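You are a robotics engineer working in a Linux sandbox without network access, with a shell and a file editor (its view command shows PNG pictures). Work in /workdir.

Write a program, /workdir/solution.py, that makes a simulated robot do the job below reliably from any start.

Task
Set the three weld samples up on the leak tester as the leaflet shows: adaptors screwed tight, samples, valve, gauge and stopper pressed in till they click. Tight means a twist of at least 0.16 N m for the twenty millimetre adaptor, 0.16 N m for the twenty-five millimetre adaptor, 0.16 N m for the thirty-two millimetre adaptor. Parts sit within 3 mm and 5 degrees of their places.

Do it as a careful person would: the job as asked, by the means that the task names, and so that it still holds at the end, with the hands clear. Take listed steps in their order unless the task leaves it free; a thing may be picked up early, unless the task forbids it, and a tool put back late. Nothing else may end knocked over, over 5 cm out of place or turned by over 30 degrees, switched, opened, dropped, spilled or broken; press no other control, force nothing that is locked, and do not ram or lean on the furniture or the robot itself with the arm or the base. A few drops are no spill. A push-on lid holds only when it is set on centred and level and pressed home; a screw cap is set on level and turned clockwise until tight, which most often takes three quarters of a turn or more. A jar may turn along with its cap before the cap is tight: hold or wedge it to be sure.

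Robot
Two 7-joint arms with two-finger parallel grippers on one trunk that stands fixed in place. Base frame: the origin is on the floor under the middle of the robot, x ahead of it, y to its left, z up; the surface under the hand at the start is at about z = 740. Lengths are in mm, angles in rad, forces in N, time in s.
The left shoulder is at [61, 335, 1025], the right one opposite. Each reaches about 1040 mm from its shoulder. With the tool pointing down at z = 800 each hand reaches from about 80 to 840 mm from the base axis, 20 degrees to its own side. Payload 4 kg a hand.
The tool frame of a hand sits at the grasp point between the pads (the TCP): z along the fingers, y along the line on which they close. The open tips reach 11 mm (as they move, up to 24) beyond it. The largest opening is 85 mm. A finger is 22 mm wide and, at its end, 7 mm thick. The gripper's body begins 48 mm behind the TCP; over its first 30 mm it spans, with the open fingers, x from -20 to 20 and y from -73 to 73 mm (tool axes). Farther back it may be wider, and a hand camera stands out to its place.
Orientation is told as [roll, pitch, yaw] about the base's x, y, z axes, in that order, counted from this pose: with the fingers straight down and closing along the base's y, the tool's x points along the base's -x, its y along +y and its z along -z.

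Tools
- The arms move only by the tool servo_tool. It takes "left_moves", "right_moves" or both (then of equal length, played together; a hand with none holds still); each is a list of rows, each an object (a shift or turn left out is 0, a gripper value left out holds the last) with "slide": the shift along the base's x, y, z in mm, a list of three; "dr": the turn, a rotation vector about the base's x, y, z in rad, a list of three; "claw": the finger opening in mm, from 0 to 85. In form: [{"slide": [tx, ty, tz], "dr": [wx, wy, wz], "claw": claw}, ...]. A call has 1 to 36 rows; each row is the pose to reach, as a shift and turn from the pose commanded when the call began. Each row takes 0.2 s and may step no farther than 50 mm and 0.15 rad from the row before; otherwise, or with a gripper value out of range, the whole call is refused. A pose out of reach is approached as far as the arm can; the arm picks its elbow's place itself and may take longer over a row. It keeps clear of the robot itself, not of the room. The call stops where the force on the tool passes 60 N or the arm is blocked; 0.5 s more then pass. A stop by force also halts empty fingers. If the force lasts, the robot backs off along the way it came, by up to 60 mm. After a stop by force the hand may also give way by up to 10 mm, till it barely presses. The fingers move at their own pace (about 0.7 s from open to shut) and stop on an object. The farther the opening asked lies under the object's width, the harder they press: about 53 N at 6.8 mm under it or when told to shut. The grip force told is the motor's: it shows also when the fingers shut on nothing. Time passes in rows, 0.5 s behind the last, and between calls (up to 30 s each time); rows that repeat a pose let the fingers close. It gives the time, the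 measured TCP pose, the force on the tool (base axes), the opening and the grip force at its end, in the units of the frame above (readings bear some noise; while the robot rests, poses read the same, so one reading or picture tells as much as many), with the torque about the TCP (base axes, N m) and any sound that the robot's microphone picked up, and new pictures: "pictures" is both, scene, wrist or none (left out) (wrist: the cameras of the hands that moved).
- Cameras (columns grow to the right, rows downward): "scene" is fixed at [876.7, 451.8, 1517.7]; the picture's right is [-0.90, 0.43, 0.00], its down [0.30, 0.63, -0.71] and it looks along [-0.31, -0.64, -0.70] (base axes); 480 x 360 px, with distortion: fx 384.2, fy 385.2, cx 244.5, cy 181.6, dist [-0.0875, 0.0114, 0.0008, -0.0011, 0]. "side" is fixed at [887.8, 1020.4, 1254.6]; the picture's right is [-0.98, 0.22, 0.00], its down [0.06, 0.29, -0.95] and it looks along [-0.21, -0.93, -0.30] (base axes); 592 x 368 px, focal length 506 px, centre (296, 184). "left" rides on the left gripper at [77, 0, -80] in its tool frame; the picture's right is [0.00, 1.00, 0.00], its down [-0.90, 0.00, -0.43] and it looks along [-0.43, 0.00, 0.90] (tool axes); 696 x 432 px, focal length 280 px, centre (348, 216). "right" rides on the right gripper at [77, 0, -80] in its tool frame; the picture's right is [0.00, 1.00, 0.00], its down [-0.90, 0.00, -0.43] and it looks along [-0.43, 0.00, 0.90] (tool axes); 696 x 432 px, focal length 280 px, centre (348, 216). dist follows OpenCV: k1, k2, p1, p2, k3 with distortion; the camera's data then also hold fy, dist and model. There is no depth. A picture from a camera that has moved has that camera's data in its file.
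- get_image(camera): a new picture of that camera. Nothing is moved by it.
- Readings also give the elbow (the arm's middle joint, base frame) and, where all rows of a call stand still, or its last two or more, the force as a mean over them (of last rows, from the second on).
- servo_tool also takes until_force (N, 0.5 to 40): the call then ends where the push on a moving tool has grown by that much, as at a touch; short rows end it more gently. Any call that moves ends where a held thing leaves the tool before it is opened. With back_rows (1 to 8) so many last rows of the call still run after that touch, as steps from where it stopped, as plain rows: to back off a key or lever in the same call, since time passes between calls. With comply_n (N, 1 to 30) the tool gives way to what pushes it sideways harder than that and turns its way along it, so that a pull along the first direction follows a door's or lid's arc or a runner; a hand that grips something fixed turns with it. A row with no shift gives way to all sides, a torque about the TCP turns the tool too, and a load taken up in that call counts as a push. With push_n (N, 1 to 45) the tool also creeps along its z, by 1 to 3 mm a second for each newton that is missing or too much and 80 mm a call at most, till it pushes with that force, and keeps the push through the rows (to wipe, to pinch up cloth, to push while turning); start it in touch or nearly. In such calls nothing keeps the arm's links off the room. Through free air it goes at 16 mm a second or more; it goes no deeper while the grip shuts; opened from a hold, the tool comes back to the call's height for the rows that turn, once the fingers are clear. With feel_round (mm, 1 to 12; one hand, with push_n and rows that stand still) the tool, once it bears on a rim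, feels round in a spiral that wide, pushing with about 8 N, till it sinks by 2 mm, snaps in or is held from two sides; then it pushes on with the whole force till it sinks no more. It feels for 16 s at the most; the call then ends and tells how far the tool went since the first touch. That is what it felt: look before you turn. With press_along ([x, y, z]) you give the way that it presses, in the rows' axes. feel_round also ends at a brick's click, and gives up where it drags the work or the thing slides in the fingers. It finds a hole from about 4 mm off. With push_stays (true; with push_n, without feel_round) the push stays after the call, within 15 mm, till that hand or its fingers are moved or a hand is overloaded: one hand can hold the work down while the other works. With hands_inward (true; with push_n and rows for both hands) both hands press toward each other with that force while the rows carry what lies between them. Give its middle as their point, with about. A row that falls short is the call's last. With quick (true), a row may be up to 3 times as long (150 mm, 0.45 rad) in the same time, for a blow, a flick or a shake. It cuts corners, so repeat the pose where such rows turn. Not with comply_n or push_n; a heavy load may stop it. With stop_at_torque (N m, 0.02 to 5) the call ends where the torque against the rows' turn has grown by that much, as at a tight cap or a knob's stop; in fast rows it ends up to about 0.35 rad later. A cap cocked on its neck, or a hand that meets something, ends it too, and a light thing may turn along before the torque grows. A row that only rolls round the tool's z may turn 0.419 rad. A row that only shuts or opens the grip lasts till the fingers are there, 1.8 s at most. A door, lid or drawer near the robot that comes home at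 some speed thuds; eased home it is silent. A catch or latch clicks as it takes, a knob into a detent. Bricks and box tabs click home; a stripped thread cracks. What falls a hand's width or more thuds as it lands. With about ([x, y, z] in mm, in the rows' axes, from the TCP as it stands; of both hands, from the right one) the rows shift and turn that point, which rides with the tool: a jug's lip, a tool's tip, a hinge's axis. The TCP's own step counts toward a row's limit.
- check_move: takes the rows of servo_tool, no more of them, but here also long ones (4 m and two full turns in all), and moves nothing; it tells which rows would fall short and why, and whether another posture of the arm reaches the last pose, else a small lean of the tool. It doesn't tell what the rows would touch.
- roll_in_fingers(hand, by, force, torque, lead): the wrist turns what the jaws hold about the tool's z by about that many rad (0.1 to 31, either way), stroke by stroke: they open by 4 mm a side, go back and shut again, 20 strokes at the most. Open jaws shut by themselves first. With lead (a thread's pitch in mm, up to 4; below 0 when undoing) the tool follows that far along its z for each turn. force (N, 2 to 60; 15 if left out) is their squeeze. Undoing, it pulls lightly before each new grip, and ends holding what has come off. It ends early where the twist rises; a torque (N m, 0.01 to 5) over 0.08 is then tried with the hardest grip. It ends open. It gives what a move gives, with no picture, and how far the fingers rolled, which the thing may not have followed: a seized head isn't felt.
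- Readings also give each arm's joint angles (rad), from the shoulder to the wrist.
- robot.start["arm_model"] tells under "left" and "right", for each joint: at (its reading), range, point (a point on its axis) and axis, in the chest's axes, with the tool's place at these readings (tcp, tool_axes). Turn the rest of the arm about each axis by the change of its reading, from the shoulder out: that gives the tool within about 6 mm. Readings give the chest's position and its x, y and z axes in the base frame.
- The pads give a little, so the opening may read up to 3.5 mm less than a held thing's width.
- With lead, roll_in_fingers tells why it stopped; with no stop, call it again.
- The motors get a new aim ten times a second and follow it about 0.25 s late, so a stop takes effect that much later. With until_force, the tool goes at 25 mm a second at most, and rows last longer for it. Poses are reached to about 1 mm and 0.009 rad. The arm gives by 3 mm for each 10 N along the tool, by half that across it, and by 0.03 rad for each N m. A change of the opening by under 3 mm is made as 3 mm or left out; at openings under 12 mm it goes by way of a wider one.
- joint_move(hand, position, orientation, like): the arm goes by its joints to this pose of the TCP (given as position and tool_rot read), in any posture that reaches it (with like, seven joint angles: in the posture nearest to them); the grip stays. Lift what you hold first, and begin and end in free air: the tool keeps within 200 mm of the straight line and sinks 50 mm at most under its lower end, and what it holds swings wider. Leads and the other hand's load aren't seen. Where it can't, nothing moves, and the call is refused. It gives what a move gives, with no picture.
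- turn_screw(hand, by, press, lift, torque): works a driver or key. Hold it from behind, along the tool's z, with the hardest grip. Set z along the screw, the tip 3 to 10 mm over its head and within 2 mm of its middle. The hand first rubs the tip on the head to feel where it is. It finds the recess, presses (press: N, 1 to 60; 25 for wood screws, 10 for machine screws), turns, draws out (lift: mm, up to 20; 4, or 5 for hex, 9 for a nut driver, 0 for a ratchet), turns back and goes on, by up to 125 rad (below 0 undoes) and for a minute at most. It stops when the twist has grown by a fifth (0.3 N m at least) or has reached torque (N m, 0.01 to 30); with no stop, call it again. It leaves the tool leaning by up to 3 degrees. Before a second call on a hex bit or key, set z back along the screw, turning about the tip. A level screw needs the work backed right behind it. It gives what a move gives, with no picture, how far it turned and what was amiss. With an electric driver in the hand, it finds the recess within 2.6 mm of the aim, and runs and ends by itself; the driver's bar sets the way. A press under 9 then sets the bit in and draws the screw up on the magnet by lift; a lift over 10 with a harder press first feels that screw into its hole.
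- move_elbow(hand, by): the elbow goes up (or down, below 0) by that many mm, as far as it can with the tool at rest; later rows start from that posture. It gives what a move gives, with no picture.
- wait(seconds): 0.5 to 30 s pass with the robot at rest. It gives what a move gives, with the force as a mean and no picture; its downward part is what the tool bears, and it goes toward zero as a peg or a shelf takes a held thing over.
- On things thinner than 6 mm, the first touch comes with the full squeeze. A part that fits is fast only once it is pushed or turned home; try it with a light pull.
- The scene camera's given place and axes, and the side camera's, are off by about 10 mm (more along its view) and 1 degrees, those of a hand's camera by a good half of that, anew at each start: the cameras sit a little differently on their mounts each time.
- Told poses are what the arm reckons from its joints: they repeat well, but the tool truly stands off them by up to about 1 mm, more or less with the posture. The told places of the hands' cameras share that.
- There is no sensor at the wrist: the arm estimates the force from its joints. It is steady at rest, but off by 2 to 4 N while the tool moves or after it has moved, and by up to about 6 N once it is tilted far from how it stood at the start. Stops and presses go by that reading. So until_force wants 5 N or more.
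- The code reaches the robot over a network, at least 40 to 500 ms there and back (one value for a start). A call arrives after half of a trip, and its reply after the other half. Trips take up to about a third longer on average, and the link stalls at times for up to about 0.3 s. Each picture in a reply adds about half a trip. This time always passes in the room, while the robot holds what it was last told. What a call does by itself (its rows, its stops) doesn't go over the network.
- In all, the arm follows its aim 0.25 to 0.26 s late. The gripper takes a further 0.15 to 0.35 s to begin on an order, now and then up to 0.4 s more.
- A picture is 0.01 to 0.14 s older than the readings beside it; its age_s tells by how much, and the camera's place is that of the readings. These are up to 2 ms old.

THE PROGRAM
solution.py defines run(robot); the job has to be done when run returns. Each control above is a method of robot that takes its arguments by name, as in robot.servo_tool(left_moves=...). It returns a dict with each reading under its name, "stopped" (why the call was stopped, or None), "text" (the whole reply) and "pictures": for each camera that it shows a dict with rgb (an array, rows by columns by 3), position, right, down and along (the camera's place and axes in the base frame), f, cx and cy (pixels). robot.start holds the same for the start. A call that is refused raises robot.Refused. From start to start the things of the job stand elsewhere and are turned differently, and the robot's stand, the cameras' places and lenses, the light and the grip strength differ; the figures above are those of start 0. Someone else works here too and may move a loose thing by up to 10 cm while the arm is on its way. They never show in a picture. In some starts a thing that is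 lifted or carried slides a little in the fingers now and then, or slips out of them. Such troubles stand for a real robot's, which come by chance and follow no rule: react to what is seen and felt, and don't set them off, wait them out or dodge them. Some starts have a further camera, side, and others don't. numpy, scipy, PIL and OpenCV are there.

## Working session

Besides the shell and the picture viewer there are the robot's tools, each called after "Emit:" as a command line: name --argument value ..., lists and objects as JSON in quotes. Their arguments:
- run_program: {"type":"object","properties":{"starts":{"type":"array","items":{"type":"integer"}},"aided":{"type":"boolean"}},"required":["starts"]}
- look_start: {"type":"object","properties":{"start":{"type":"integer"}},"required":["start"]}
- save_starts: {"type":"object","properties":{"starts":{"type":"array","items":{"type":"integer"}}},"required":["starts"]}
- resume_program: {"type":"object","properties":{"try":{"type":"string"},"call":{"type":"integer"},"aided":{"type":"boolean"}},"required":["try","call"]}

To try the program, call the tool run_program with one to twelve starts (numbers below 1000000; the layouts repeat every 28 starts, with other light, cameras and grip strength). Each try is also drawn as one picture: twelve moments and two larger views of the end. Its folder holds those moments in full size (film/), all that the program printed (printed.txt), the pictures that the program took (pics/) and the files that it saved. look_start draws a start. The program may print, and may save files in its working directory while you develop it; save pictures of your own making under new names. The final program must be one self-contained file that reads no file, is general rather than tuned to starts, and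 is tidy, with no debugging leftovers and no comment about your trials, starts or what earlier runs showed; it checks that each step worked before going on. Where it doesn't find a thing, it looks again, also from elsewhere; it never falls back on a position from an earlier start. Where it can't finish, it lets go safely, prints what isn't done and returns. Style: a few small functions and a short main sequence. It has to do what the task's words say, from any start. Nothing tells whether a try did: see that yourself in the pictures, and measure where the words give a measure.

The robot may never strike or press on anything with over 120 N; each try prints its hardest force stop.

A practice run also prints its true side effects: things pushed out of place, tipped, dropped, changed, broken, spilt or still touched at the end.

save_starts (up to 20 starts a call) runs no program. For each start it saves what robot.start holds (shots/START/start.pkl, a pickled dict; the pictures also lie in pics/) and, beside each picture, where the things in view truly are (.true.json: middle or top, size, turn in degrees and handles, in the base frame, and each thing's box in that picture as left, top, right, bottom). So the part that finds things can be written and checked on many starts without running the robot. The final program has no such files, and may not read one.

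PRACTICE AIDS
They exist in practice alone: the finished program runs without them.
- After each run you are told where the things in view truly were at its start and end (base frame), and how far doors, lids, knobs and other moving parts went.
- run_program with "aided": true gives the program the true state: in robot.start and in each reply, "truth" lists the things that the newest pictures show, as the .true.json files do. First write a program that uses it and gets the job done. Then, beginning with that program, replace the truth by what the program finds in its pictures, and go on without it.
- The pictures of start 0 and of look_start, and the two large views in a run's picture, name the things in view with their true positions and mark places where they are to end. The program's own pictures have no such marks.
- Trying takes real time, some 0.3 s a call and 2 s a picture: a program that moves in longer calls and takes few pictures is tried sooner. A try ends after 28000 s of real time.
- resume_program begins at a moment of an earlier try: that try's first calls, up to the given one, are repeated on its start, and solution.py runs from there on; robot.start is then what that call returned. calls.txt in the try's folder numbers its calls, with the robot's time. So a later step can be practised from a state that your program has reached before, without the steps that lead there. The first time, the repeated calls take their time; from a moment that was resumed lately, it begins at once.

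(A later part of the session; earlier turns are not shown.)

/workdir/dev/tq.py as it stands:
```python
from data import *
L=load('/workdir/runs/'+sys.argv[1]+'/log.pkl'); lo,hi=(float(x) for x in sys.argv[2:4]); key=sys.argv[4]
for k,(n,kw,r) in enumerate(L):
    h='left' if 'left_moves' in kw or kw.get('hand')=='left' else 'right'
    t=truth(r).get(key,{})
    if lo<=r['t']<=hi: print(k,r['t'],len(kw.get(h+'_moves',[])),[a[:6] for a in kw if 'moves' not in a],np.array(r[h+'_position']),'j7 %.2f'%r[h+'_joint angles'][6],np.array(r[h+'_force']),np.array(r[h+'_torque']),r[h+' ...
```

Emit:
run_program --starts '[3003,3012,3014,3019,3013,3015,3024,3025,3026,3027]' --aided true

```text
start 3003: the program ran to its end; ended at 2165 s after 777 calls; force stops 0; side effects: none; picture: runs/040_start3003/film.png
truly, at the start (base frame, mm): twenty millimetre adaptor middle [425.0, -231.0, 756.0], turned 73.0 degrees; twenty millimetre weld sample middle [970.0, 79.0, 754.0], turned 52.0 degrees; bleed valve middle [575.0, -167.0, 755.0], turned 174.0 degrees; twenty-five millimetre adaptor middle [637.0, 152.0, 756.0], turned -156.0 degrees; twenty-five millimetre weld sample middle [569.0, 22.0, 756.0], turned -149.0 degrees; pressure gauge middle [539.0, 115.0, 755.0], turned 12.0 degrees; thirty-two millimetre adaptor middle [507.0, -5.0, 756.0], turned -4.0 degrees; thirty-two millimetre weld sample middle [691.0, 263.0, 759.0], turned 102.0 degrees; blanking stopper middle [417.0, -17.0, 760.0], turned -140.0 degrees; leaflet middle [795.0, -169.0, 873.0], turned -132.0 degrees
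truly, at the end (base frame, mm): twenty millimetre adaptor middle [732.0, 67.0, 790.0], turned -179.0 degrees; twenty millimetre weld sample middle [732.0, 67.0, 830.0], turned 67.0 degrees; bleed valve middle [731.0, 67.0, 890.0], turned -35.0 degrees; twenty-five millimetre adaptor middle [668.0, 3.0, 790.0], turned 167.0 degrees; twenty-five millimetre weld sample middle [668.0, 3.0, 836.0], turned -177.0 degrees; pressure gauge middle [668.0, 3.0, 913.0], turned -135.0 degrees; thirty-two millimetre adaptor middle [605.0, -60.0, 790.0], turned -165.0 degrees; thirty-two millimetre weld sample middle [605.0, -60.0, 833.0], turned -164.0 degrees; blanking stopper middle [605.0, -60.0, 887.0], turned 130.0 degrees; leaflet middle [797.0, -172.0, 873.0], turned -133.0 degrees
Setback at 794 s: the 20 mm sample isn't where it was
Setback at 1043 s: the gauge doesn't go in
Setback at 1175 s: the gauge doesn't go in
Setback at 1414 s: the valve doesn't click
Setback at 1548 s: found no way to take the valve
real 2112 cpu 153 15:37:59

start 3012: the program ran to its end; ended at 982 s after 347 calls; force stops 0; side effects: none; picture: runs/040_start3012/film.png
truly, at the start (base frame, mm): twenty millimetre adaptor middle [587.0, 217.0, 756.0], turned -87.0 degrees; twenty millimetre weld sample middle [444.0, 654.0, 753.0], turned 60.0 degrees; bleed valve middle [351.0, 184.0, 755.0], turned -113.0 degrees; twenty-five millimetre adaptor middle [430.0, 163.0, 756.0], turned 175.0 degrees; twenty-five millimetre weld sample middle [334.0, 444.0, 756.0], turned -117.0 degrees; pressure gauge middle [560.0, 19.0, 755.0], turned -101.0 degrees; thirty-two millimetre adaptor middle [442.0, 391.0, 756.0], turned 108.0 degrees; thirty-two millimetre weld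 sample middle [499.0, 513.0, 760.0], turned 95.0 degrees; blanking stopper middle [384.0, 2.0, 760.0], turned -40.0 degrees
truly, at the end (base frame, mm): twenty millimetre adaptor middle [520.0, 415.0, 790.0], turned 30.0 degrees; twenty millimetre weld sample middle [520.0, 415.0, 830.0], turned 136.0 degrees; bleed valve middle [520.0, 415.0, 889.0], turned 123.0 degrees; twenty-five millimetre adaptor middle [520.0, 325.0, 790.0], turned -24.0 degrees; twenty-five millimetre weld sample middle [520.0, 325.0, 836.0], turned -117.0 degrees; pressure gauge middle [520.0, 325.0, 913.0], turned -90.0 degrees; thirty-two millimetre adaptor middle [520.0, 235.0, 790.0], turned -172.0 degrees; thirty-two millimetre weld sample middle [520.0, 235.0, 833.0], turned -132.0 degrees; blanking stopper middle [520.0, 235.0, 887.0], turned -4.0 degrees; leaflet middle [739.0, 314.0, 873.0], turned -89.0 degrees
real 1106 cpu 53 15:20:30

start 3014: the program ran to its end; ended at 1589 s after 531 calls; force stops 1, the hardest at 60 N; side effects: none; picture: runs/040_start3014/film.png
truly, at the start (base frame, mm): twenty millimetre adaptor middle [594.0, 50.0, 756.0], turned 95.0 degrees; twenty millimetre weld sample middle [804.0, 29.0, 754.0], turned -149.0 degrees; bleed valve middle [481.0, -230.0, 755.0], turned -65.0 degrees; twenty-five millimetre adaptor middle [767.0, -9.0, 756.0], turned 66.0 degrees; twenty-five millimetre weld sample middle [687.0, 139.0, 756.0], turned 105.0 degrees; pressure gauge middle [483.0, 4.0, 755.0], turned 20.0 degrees; thirty-two millimetre adaptor middle [602.0, 191.0, 756.0], turned -66.0 degrees; thirty-two millimetre weld sample middle [720.0, 299.0, 759.0], turned 33.0 degrees; blanking stopper middle [617.0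, -117.0, 760.0], turned 104.0 degrees; leaflet middle [825.0, -153.0, 873.0], turned -135.0 degrees
truly, at the end (base frame, mm): twenty millimetre adaptor middle [732.0, 67.0, 790.0], turned 114.0 degrees; twenty millimetre weld sample middle [732.0, 67.0, 830.0], turned 6.0 degrees; bleed valve middle [732.0, 66.0, 890.0], turned 96.0 degrees; twenty-five millimetre adaptor middle [668.0, 3.0, 790.0], turned -28.0 degrees; twenty-five millimetre weld sample middle [668.0, 3.0, 836.0], turned 78.0 degrees; pressure gauge middle [668.0, 3.0, 913.0], turned -136.0 degrees; thirty-two millimetre adaptor middle [605.0, -60.0, 790.0], turned -179.0 degrees; thirty-two millimetre weld sample middle [605.0, -60.0, 833.0], turned -138.0 degrees; blanking stopper middle [605.0, -60.0, 887.0], turned -29.0 degrees; leaflet middle [825.0, -153.0, 873.0], turned -135.0 degrees
Setback at 68 s: the 25 mm adaptor isn't where it was
Setback at 986 s: the 20 mm sample doesn't go in
real 1702 cpu 110 15:30:27

start 3019: the program ran to its end; ended at 2670 s after 964 calls; force stops 0; side effects: lt top20 on the floor; picture: runs/040_start3019/film.png
truly, at the start (base frame, mm): twenty millimetre adaptor middle [409.0, 84.0, 756.0], turned 177.0 degrees; twenty millimetre weld sample middle [572.0, 139.0, 754.0], turned 105.0 degrees; bleed valve middle [428.0, -170.0, 755.0], turned -39.0 degrees; twenty-five millimetre adaptor middle [792.0, 337.0, 756.0], turned -166.0 degrees; twenty-five millimetre weld sample middle [701.0, 172.0, 756.0], turned 121.0 degrees; pressure gauge middle [526.0, -263.0, 755.0], turned -60.0 degrees; thirty-two millimetre adaptor middle [646.0, -69.0, 756.0], turned -149.0 degrees; thirty-two millimetre weld sample middle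 [813.0, 136.0, 759.0], turned 49.0 degrees; blanking stopper middle [467.0, -11.0, 760.0], turned 90.0 degrees; leaflet middle [790.0, -118.0, 873.0], turned -135.0 degrees
truly, at the end (base frame, mm): twenty millimetre adaptor middle [697.0, 102.0, 790.0], turned 180.0 degrees; twenty millimetre weld sample middle [697.0, 102.0, 830.0], turned 118.0 degrees; bleed valve middle [316.0, 86.0, 29.0], turned -105.0 degrees; twenty-five millimetre adaptor middle [633.0, 39.0, 790.0], turned 103.0 degrees; twenty-five millimetre weld sample middle [633.0, 39.0, 836.0], turned 73.0 degrees; pressure gauge middle [633.0, 39.0, 913.0], turned -135.0 degrees; thirty-two millimetre adaptor middle [569.0, -25.0, 790.0], turned 62.0 degrees; thirty-two millimetre weld sample middle [569.0, -25.0, 833.0], turned -36.0 degrees; blanking stopper middle [569.0, -25.0, 887.0], turned 27.0 degrees; leaflet middle [790.0, -118.0, 873.0], turned -135.0 degrees
Setback at 940 s: the left hand fell short: stopped in row 17 (left hand): the held thing left the tool; the commanded pose is now the measured one
Setback at 1241 s: found no way to take the valve
Setback at 1489 s: found no way to take the valve
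Setback at 1733 s: found no way to take the valve
Setback at 1972 s: found no way to take the valve
Setback at 2190 s: found no way to take the valve
Setback at 2428 s: found no way to take the valve
Setback at 2664 s: found no way to take the valve
Not done: valve
real 2348 cpu 178 15:42:24

start 3013: the program ran to its end; ended at 2781 s after 887 calls; force stops 0; side effects: lt pipe25 on the floor; picture: runs/040_start3013/film.png
truly, at the start (base frame, mm): twenty millimetre adaptor middle [301.0, 579.0, 756.0], turned -14.0 degrees; twenty millimetre weld sample middle [399.0, 694.0, 755.0], turned 110.0 degrees; bleed valve middle [266.0, 232.0, 755.0], turned 88.0 degrees; twenty-five millimetre adaptor middle [256.0, 852.0, 756.0], turned 63.0 degrees; twenty-five millimetre weld sample middle [544.0, 857.0, 756.0], turned 53.0 degrees; pressure gauge middle [357.0, 477.0, 755.0], turned 144.0 degrees; thirty-two millimetre adaptor middle [329.0, 377.0, 756.0], turned -82.0 degrees; thirty-two millimetre weld sample middle [472.0, 576.0, 759.0], turned -163.0 degrees; blanking stopper middle [419.0, 198.0, 760.0], turned -26.0 degrees; leaflet middle [635.0, 560.0, 873.0], turned -86.0 degrees
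truly, at the end (base frame, mm): twenty millimetre adaptor middle [420.0, 615.0, 790.0], turned -2.0 degrees; twenty millimetre weld sample middle [420.0, 615.0, 830.0], turned 136.0 degrees; bleed valve middle [292.0, 595.0, 755.0], turned -34.0 degrees; twenty-five millimetre adaptor middle [420.0, 525.0, 790.0], turned 1.0 degrees; twenty-five millimetre weld sample middle [206.0, 1510.0, 16.0], turned -147.0 degrees; pressure gauge middle [249.0, 498.0, 755.0], turned -151.0 degrees; thirty-two millimetre adaptor middle [420.0, 435.0, 790.0], turned -61.0 degrees; thirty-two millimetre weld sample middle [420.0, 435.0, 833.0], turned 157.0 degrees; blanking stopper middle [419.0, 198.0, 760.0], turned -26.0 degrees; leaflet middle [635.0, 560.0, 873.0], turned -86.0 degrees
Setback at 680 s: the left hand fell short: stopped in row 4 (left hand): the held thing left the tool; the commanded pose is now the measured one
Setback at 924 s: the left hand fell short: stopped in row 9 (left hand): the held thing left the tool; the commanded pose is now the measured one
Setback at 1323 s: found no way to take the 25 mm sample
Setback at 1553 s: found no way to take the 25 mm sample
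Setback at 1794 s: found no way to take the 25 mm sample
Setback at 2030 s: found no way to take the 25 mm sample
Setback at 2244 s: found no way to take the 25 mm sample
Setback at 2519 s: found no way to take the 25 mm sample
Setback at 2761 s: found no way to take the 25 mm sample
Not done: 25 mm sample, valve, gauge, stopper
real 2640 cpu 459 15:46:45

start 3015: the program ran to its end; ended at 1191 s after 414 calls; force stops 0; side effects: none; picture: runs/040_start3015/film.png
truly, at the start (base frame, mm): twenty millimetre adaptor middle [456.0, 457.0, 756.0], turned -155.0 degrees; twenty millimetre weld sample middle [550.0, 566.0, 757.0], turned -129.0 degrees; bleed valve middle [666.0, 121.0, 755.0], turned 162.0 degrees; twenty-five millimetre adaptor middle [522.0, 456.0, 756.0], turned -97.0 degrees; twenty-five millimetre weld sample middle [725.0, 660.0, 756.0], turned -17.0 degrees; pressure gauge middle [533.0, 231.0, 755.0], turned -100.0 degrees; thirty-two millimetre adaptor middle [464.0, 354.0, 756.0], turned 91.0 degrees; thirty-two millimetre weld sample middle [474.0, 585.0, 759.0], turned 132.0 degrees; blanking stopper middle [588.0, 103.0, 760.0], turned -151.0 degrees
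truly, at the end (base frame, mm): twenty millimetre adaptor middle [570.0, 515.0, 790.0], turned -175.0 degrees; twenty millimetre weld sample middle [570.0, 515.0, 830.0], turned -128.0 degrees; bleed valve middle [571.0, 515.0, 890.0], turned 161.0 degrees; twenty-five millimetre adaptor middle [570.0, 425.0, 790.0], turned 32.0 degrees; twenty-five millimetre weld sample middle [570.0, 425.0, 836.0], turned 161.0 degrees; pressure gauge middle [570.0, 425.0, 913.0], turned -90.0 degrees; thirty-two millimetre adaptor middle [570.0, 335.0, 790.0], turned 135.0 degrees; thirty-two millimetre weld sample middle [570.0, 335.0, 833.0], turned -131.0 degrees; blanking stopper middle [570.0, 335.0, 887.0], turned 158.0 degrees; leaflet middle [774.0, 389.0, 873.0], turned -92.0 degrees
NO WAY BACK [-1.61  1.95 -1.55  1.85  0.49  0.56  1.43]
Setback at 858 s: the left hand fell short: stopped in row 4 (left hand): the held thing left the tool; the commanded pose is now the measured one
NO WAY BACK [-1.59  1.67 -1.41  1.87 -0.12  0.52  1.88]
real 1323 cpu 102 15:24:09

start 3024: the program ran to its end; ended at 1298 s after 420 calls; force stops 0; side effects: none; picture: runs/040_start3024/film.png
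truly, at the start (base frame, mm): twenty millimetre adaptor middle [499.0, -189.0, 756.0], turned 4.0 degrees; twenty millimetre weld sample middle [825.0, -77.0, 753.0], turned 29.0 degrees; bleed valve middle [578.0, -139.0, 755.0], turned 14.0 degrees; twenty-five millimetre adaptor middle [419.0, -172.0, 756.0], turned -26.0 degrees; twenty-five millimetre weld sample middle [644.0, 93.0, 756.0], turned 147.0 degrees; pressure gauge middle [632.0, -293.0, 755.0], turned -4.0 degrees; thirty-two millimetre adaptor middle [958.0, -117.0, 756.0], turned 11.0 degrees; thirty-two millimetre weld sample middle [582.0, -9.0, 760.0], turned 63.0 degrees; blanking stopper middle [359.0, -357.0, 760.0], turned -55.0 degrees; leaflet middle [784.0, -343.0, 873.0], turned -135.0 degrees
truly, at the end (base frame, mm): twenty millimetre adaptor middle [696.0, -110.0, 790.0], turned -59.0 degrees; twenty millimetre weld sample middle [696.0, -110.0, 830.0], turned 161.0 degrees; bleed valve middle [696.0, -110.0, 889.0], turned 90.0 degrees; twenty-five millimetre adaptor middle [633.0, -173.0, 790.0], turned 91.0 degrees; twenty-five millimetre weld sample middle [633.0, -173.0, 836.0], turned 78.0 degrees; pressure gauge middle [633.0, -173.0, 913.0], turned -135.0 degrees; thirty-two millimetre adaptor middle [569.0, -237.0, 790.0], turned -8.0 degrees; thirty-two millimetre weld sample middle [569.0, -237.0, 833.0], turned -101.0 degrees; blanking stopper middle [569.0, -237.0, 887.0], turned -163.0 degrees; leaflet middle [784.0, -343.0, 873.0], turned -135.0 degrees
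real 1424 cpu 90 15:25:50

start 3025: the program ran to its end; ended at 1243 s after 465 calls; force stops 0; side effects: none; picture: runs/040_start3025/film.png
truly, at the start (base frame, mm): twenty millimetre adaptor middle [313.0, -239.0, 756.0], turned -178.0 degrees; twenty millimetre weld sample middle [656.0, 114.0, 754.0], turned 1.0 degrees; bleed valve middle [756.0, -115.0, 755.0], turned -162.0 degrees; twenty-five millimetre adaptor middle [492.0, 6.0, 756.0], turned -47.0 degrees; twenty-five millimetre weld sample middle [781.0, 235.0, 756.0], turned 35.0 degrees; pressure gauge middle [523.0, -252.0, 755.0], turned -162.0 degrees; thirty-two millimetre adaptor middle [452.0, -121.0, 756.0], turned -35.0 degrees; thirty-two millimetre weld sample middle [604.0, 11.0, 759.0], turned 68.0 degrees; blanking stopper middle [422.0, -55.0, 760.0], turned -49.0 degrees; leaflet middle [776.0, -270.0, 873.0], turned -136.0 degrees
truly, at the end (base frame, mm): twenty millimetre adaptor middle [696.0, -39.0, 790.0], turned 47.0 degrees; twenty millimetre weld sample middle [696.0, -39.0, 830.0], turned 131.0 degrees; bleed valve middle [697.0, -39.0, 889.0], turned 34.0 degrees; twenty-five millimetre adaptor middle [633.0, -103.0, 790.0], turned 139.0 degrees; twenty-five millimetre weld sample middle [633.0, -103.0, 836.0], turned -37.0 degrees; pressure gauge middle [633.0, -103.0, 913.0], turned -135.0 degrees; thirty-two millimetre adaptor middle [569.0, -166.0, 790.0], turned -117.0 degrees; thirty-two millimetre weld sample middle [569.0, -166.0, 833.0], turned -105.0 degrees; blanking stopper middle [569.0, -166.0, 887.0], turned 53.0 degrees; leaflet middle [776.0, -270.0, 873.0], turned -136.0 degrees
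Setback at 581 s: the left hand fell short: stopped in row 7 (left hand): the held thing left the tool; the commanded pose is now the measured one
Setback at 1069 s: the right hand fell short: stopped in row 4 (right hand): the held thing left the tool; the commanded pose is now the measured one
real 1402 cpu 96 15:26:04

start 3026: the program ran to its end; ended at 1110 s after 389 calls; force stops 0; side effects: none; picture: runs/040_start3026/film.png
truly, at the start (base frame, mm): twenty millimetre adaptor middle [434.0, -135.0, 756.0], turned 112.0 degrees; twenty millimetre weld sample middle [554.0, 297.0, 754.0], turned 53.0 degrees; bleed valve middle [684.0, 3.0, 755.0], turned 167.0 degrees; twenty-five millimetre adaptor middle [455.0, 264.0, 756.0], turned -46.0 degrees; twenty-five millimetre weld sample middle [733.0, 271.0, 756.0], turned 48.0 degrees; pressure gauge middle [554.0, -108.0, 755.0], turned -30.0 degrees; thirty-two millimetre adaptor middle [685.0, 138.0, 756.0], turned -143.0 degrees; thirty-two millimetre weld sample middle [427.0, -32.0, 760.0], turned -74.0 degrees; blanking stopper middle [633.0, -171.0, 765.0], turned 64.0 degrees
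truly, at the end (base frame, mm): twenty millimetre adaptor middle [620.0, 65.0, 790.0], turned 75.0 degrees; twenty millimetre weld sample middle [620.0, 65.0, 830.0], turned 121.0 degrees; bleed valve middle [620.0, 66.0, 890.0], turned 69.0 degrees; twenty-five millimetre adaptor middle [620.0, -25.0, 790.0], turned -123.0 degrees; twenty-five millimetre weld sample middle [620.0, -25.0, 836.0], turned -137.0 degrees; pressure gauge middle [620.0, -25.0, 913.0], turned -90.0 degrees; thirty-two millimetre adaptor middle [620.0, -115.0, 790.0], turned -32.0 degrees; thirty-two millimetre weld sample middle [620.0, -115.0, 833.0], turned -90.0 degrees; blanking stopper middle [620.0, -115.0, 887.0], turned 94.0 degrees; leaflet middle [845.0, -23.0, 873.0], turned -89.0 degrees
real 1271 cpu 93 15:23:56

start 3027: the program ran to its end; ended at 1170 s after 402 calls; force stops 0; side effects: none; picture: runs/040_start3027/film.png
truly, at the start (base frame, mm): twenty millimetre adaptor middle [668.0, 173.0, 756.0], turned 55.0 degrees; twenty millimetre weld sample middle [826.0, 73.0, 753.0], turned 121.0 degrees; bleed valve middle [477.0, -249.0, 755.0], turned -175.0 degrees; twenty-five millimetre adaptor middle [804.0, 104.0, 756.0], turned 153.0 degrees; twenty-five millimetre weld sample middle [533.0, 158.0, 756.0], turned 165.0 degrees; pressure gauge middle [744.0, 28.0, 755.0], turned -55.0 degrees; thirty-two millimetre adaptor middle [627.0, 222.0, 756.0], turned -51.0 degrees; thirty-two millimetre weld sample middle [575.0, 58.0, 760.0], turned 172.0 degrees; blanking stopper middle [472.0, 74.0, 760.0], turned -2.0 degrees
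truly, at the end (base frame, mm): twenty millimetre adaptor middle [697.0, 102.0, 790.0], turned -6.0 degrees; twenty millimetre weld sample middle [697.0, 102.0, 830.0], turned 149.0 degrees; bleed valve middle [697.0, 102.0, 889.0], turned 151.0 degrees; twenty-five millimetre adaptor middle [633.0, 39.0, 790.0], turned 117.0 degrees; twenty-five millimetre weld sample middle [633.0, 39.0, 836.0], turned 177.0 degrees; pressure gauge middle [633.0, 39.0, 913.0], turned -136.0 degrees; thirty-two millimetre adaptor middle [569.0, -25.0, 790.0], turned 83.0 degrees; thirty-two millimetre weld sample middle [569.0, -25.0, 833.0], turned -123.0 degrees; blanking stopper middle [569.0, -25.0, 887.0], turned 14.0 degrees; leaflet middle [811.0, -101.0, 873.0], turned -134.0 degrees
real 1297 cpu 103 15:24:58
```

```bash
cd /workdir; cp dev/clean_2.py solution.py; cd dev; echo 3019; grep -n -B6 "Setback at 940" ../runs/040_start3019/dev.txt | cut -c1-220; python3 tq.py 040_start3019 930 975 val | cut -c1-200; echo 3013;  grep -n -B6 -E "Setback at (680|924)" ../runs/040_start3013/dev.txt | cut -c1-260; python3 tq.py 040_start3013 915 950 s25 | cut -c1-200
```

```text
3019
154-  push 17 915.1 [ 1.1  -0.3   0.14] F [-1.4 -2.  16.9] T 0.1 gap 0.0 35.7  
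155-  push 24 917.2 [ 0.1   0.2  -0.86] F [ 0.5 -1.1 24.7] T 0.17 gap 0.0 36.2  snap
156-921 fit_part valve left 30 1.9 [14. 75.]
157-  again 0.48 2.2 1.0
158-  descend 935.1 [-0.37 -0.27 -0.97] F [ 2.1 -1.   0.5] T 0.01 gap 38.1 0.1  
159-  skim False False
160:Setback at 940 s: the left hand fell short: stopped in row 17 (left hand): the held thing left the tool; the commanded pose is now the measured one
319 930.8 18 [] [ 391.6 -170.9  827.8] j7 2.09 [-0.1 -1.8  0.7] [0.21 0.09 0.11] 38.1   [ 413. -188.  755.] -128.0 89
320 931.7 1 ['pictur'] [ 391.6 -170.9  828.2] j7 2.09 [-0.1 -1.7  0.6] [0.2  0.09 0.1 ] 38.1   [ 413. -188.  755.] -128.0 89
321 933.0 1 [] [ 391.9 -173.4  807.5] j7 2.06 [ 0.1  0.8 -0.6] [-0.3  -0.03  0.13] 38.1   [ 413. -188.  755.] -128.0 89
322 935.1 1 ['until_'] [ 391.5 -172.5  772.3] j7 2.02 [ 2.1 -1.   0.5] [0.07 0.34 0.01] 38.1   [ 413. -188.  755.] -128.0 89
323 936.4 1 [] [ 391.6 -172.4  772.6] j7 2.02 [ 2.  -1.2  0.2] [ 0.03  0.34 -0.02] 29.9   [ 413. -188.  755.] -127.0 89
324 940.4 17 [] [ 523.8  -46.6 1069.6] j7 2.05 [-2.7 -3.6 -0.3] [ 0.35 -0.38  0.4 ] 22.1 row 17 thud [338. -44. 779.] -162.0 52
325 941.7 1 [] [ 523.4  -46.8 1069.5] j7 2.05 [-1.  -2.2 -0.8] [ 0.23 -0.05  0.21] 38.1  thud [317. 155. 167.] -120.0 54
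326 944.9 12 [] [ 419.3   82.8 1077.2] j7 1.74 [-0.4 -3.1  0. ] [ 0.47 -0.11  0.15] 38.1  thud [316.  86.  29.] -105.0 0
327 946.9 0 ['hand', 'by'] [ 419.4   82.1 1076.7] j7 1.94 [0.8 0.3 1.3] [-0.06  0.15  0.01] 38.1   [316.  86.  29.] -105.0 0
328 951.2 14 [] [480.8 126.3 990.7] j7 2.21 [-2.2 -2.8 -1.3] [-0.08 -0.26  0.31] 85.3   [316.  86.  29.] -105.0 0
329 952.1 1 ['pictur'] [480.8 126.3 990.8] j7 2.21 [-2.2 -2.8 -1.3] [-0.07 -0.26  0.29] 85.3   [316.  86.  29.] -105.0 0
330 956.4 17 [] [569.8  53.  959. ] j7 0.91 [-0.7 -1.6  0.9] [ 0.16 -0.12  0.15] 85.3   [316.  86.  29.] -105.0 0
331 957.3 1 ['pictur'] [569.9  53.1 959.1] j7 0.91 [-0.6 -1.6  0.9] [ 0.15 -0.12  0.14] 85.3   [316.  86.  29.] -105.0 0
332 960.8 12 [] [ 665.3   78.3 1047.9] j7 -0.64 [ 0.6 -1.9 -1.3] [0.29 0.11 0.19] 85.3   [316.  86.  29.] -105.0 0
333 961.7 1 ['pictur'] [ 665.2   78.4 1048. ] j7 -0.64 [ 0.6 -2.  -1.3] [0.31 0.12 0.2 ] 85.3   [316.  86.  29.] -105.0 0
334 965.2 13 [] [763.3 307.8 996.1] j7 0.97 [ 1.2 -2.5 -1.2] [ 0.18  0.09 -0.09] 85.3   [316.  86.  29.] -105.0 0
335 966.1 1 ['pictur'] [763.3 307.7 996.2] j7 0.97 [ 1.3 -2.4 -1.2] [ 0.18  0.1  -0.1 ] 85.3   [316.  86.  29.] -105.0 0
336 969.1 11 [] [670.6 437.2 989.8] j7 1.71 [ 0.7 -2.6 -0.3] [0.06 0.12 0.03] 85.3   [316.  86.  29.] -105.0 0
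337 970.1 1 ['pictur'] [670.6 437.2 989.9] j7 1.71 [ 0.8 -2.7 -0.4] [0.05 0.11 0.03] 85.3   [316.  86.  29.] -105.0 0
338 972.1 0 ['hand', 'by'] [671.4 436.5 990. ] j7 1.91 [-1.2 -4.5 -0.5] [0.24 0.01 0.25] 85.3   [316.  86.  29.] -105.0 0
3013
93-  descend 660.4 [ 0.69 -0.85  3.3 ] F [-1.7 -0.1 -0.5] T 0.0 gap 29.9 43.1 (left hand): the force on the too 
94-  descend 661.6 [ 0.39 -0.45  3.3 ] F [-1.5  0.4 -0.4] T -0.11 gap 29.9 42.4 (left hand): the force on the too 
95-668 fit_part 25 mm sample left 34 2.7 [16. 90.]
96-  again 0.64 4.9 1.0
97-  descend 676.4 [ 0.15  0.22 -0.06] F [1.2 0.8 0.8] T -0.05 gap 41.6 0.0  
98-  skim True [ 18.  36.  54.  72.  90. 110. 110. 110. 100.  80.  80.  80.  90.  90. 110. 130. 150. 150. 150. 150. 150. 150. 150.]
99:Setback at 680 s: the left hand fell short: stopped in row 4 (left hand): the held thing left the tool; the commanded pose is now the measured one
--
128-  descend 899.7 [0.39 0.63 4.53] F [-0.6 -0.6  2.2] T -0.03 gap 31.3 34.7 (left hand): the force on the too 
129-  descend 900.5 [0.59 0.63 4.43] F [-0.7  0.   7.8] T 0.03 gap 31.3 34.3  
130-908 fit_part 32 mm sample left 41 0.7 [45. 40.]
131-  again 0.54 0.8 1.0
132-  descend 920.1 [-0.24  0.2  -0.9 ] F [2.4 0.6 2. ] T -0.06 gap 48.8 0.0  
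133-  skim True [ 15.  30.  50.  50.  60.  60.  70.  70.  70.  70.  70.  80.  90. 100. 120. 130. 130. 130. 150. 150. 150. 150. 150. 150. 150. 150. 150.]
134:Setback at 924 s: the left hand fell short: stopped in row 9 (left hand): the held thing left the tool; the commanded pose is now the measured one
292 916.1 11 [] [207.2 855.3 826. ] j7 2.00 [2.6 1.  1.7] [-0.12  0.41 -0.35] 48.8   [ 206. 1510.   16.] -147.0 86
293 916.9 1 ['pictur'] [207.3 855.2 826. ] j7 2.00 [2.6 1.1 1.6] [-0.13  0.41 -0.35] 48.8   [ 206. 1510.   16.] -147.0 86
294 918.1 1 [] [207.8 855.2 806.3] j7 2.03 [ 1.6 -0.8  2. ] [0.09 0.3  0.08] 48.8   [ 206. 1510.   16.] -147.0 86
295 920.1 1 ['until_'] [207.8 855.4 770.7] j7 2.07 [2.4 0.6 2. ] [-0.05  0.4  -0.06] 48.8   [ 206. 1510.   16.] -147.0 86
296 922.0 1 [] [207.8 855.1 771.8] j7 2.07 [2.2 0.5 1.6] [-0.07  0.23 -0.03] 40.7   [ 206. 1510.   16.] -147.0 86
297 924.4 14 [] [261.8 749.  841.5] j7 1.85 [3.3 0.1 2.1] [-0.04  0.55  0.03] 33.1 row 9   [ 206. 1510.   16.] -147.0 86
298 925.6 1 [] [262.  748.8 841.6] j7 1.85 [ 2.7 -1.1  1.9] [0.04 0.38 0.04] 49.2   [ 206. 1510.   16.] -147.0 86
299 927.7 1 ['until_'] [262.  749.1 876.7] j7 1.81 [ 0.9  0.3 -0.1] [-0.09 -0.01 -0.09] 49.2   [ 206. 1510.   16.] -147.0 86
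300 930.7 12 [] [ 420.8  575.1 1077.3] j7 1.64 [-0.1  0.5  0.3] [-0.05  0.03 -0.04] 49.2   [ 206. 1510.   16.] -147.0 86
301 934.8 14 [] [ 441.3  409.6 1021. ] j7 0.53 [-1.1  0.4 -0.8] [-0.02 -0.06 -0.09] 85.1   [ 206. 1510.   16.] -147.0 86
302 935.7 1 ['pictur'] [ 441.3  409.6 1021.1] j7 0.53 [-1.1  0.4 -0.8] [-0.03 -0.06 -0.09] 85.1   [ 206. 1510.   16.] -147.0 86
303 939.7 15 [] [ 492.8  323.4 1056.6] j7 1.42 [-0.4 -0.8  2.1] [ 0.28  0.   -0.04] 85.1   [ 206. 1510.   16.] -147.0 86
304 940.5 1 ['pictur'] [ 492.7  323.6 1056.7] j7 1.42 [-0.2 -0.9  2.3] [ 0.3   0.   -0.05] 85.1   [ 206. 1510.   16.] -147.0 86
305 944.3 14 [] [311.8 639.6 990.1] j7 2.33 [-0.4  1.9  2.6] [ 0.15  0.37 -0.43] 85.1   [ 206. 1510.   16.] -147.0 86
306 945.1 1 ['pictur'] [311.9 639.6 990.5] j7 2.33 [-0.4  2.   2.5] [ 0.14  0.36 -0.44] 85.1   [ 206. 1510.   16.] -147.0 86
307 948.6 14 [] [ 473.3  743.9 1056.2] j7 0.62 [ 0.4 -1.   2. ] [ 0.07  0.1  -0.04] 85.1   [ 206. 1510.   16.] -147.0 86
308 949.5 1 ['pictur'] [ 473.2  743.8 1056.3] j7 0.62 [ 0.4 -1.   2. ] [ 0.07  0.12 -0.03] 85.1   [ 206. 1510.   16.] -147.0 86
```

```bash
cd /workdir; ls; cmp solution.py dev/clean_2.py && echo same; wc -l src/*.py; ls dev | head -100
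```

```text
dev
pics
runs
shots
solution.py
src
start0
same
  180 src/a_geometry.py
  176 src/b_models.py
  259 src/c_vision.py
  213 src/d_arm.py
  176 src/e_cell.py
  200 src/f_plan.py
  361 src/g_job.py
 1565 total
all.sh
ba.py
base.py
bed.py
bed_old.txt
bed_out.txt
bench0.pkl
build.sh
cells
cells_old
clean_1.py
clean_2.py
clean_run.py
data.py
e1.py
e2.py
e3.py
e4.py
e5.py
e6.py
e7.py
e8.py
ed.py
exp.py
f_ad.txt
f_samples.txt
f_sto.txt
f_tops.txt
fin.py
hooks.py
joints.py
kept.py
known.txt
lay.py
lint.py
m.png
m2.png
mk_exp.py
mont.py
moves.py
nopark12.pkl
nopark15.pkl
nopark16.pkl
nopark18.pkl
nopark2.pkl
nopark25.pkl
nopark26.pkl
nopark7.pkl
o0.txt
o1.txt
prog.py
resume_lib.py
slides.pkl
sol_keep.py
src_v1
src_v10
src_v2
src_v3
src_v4
src_v5
src_v6
src_v7
src_v8
src_v9
state.py
strip.py
t1.py
t10.py
t11.py
t12.py
t13.py
t14.py
t15.py
t16.py
t17.py
t18.py
t18_b.txt
t18_c.txt
t18_new.txt
t18v.py
t19.py
t2.py
t20.py
t21.py
t22.py
t23.py
t24.py
t25.py
t26.py
t27.py
t28.py
t29.py
t3.py
t30.py
t31.py
t32.py
t33.py
t34.py
t35.py
t36.py
```

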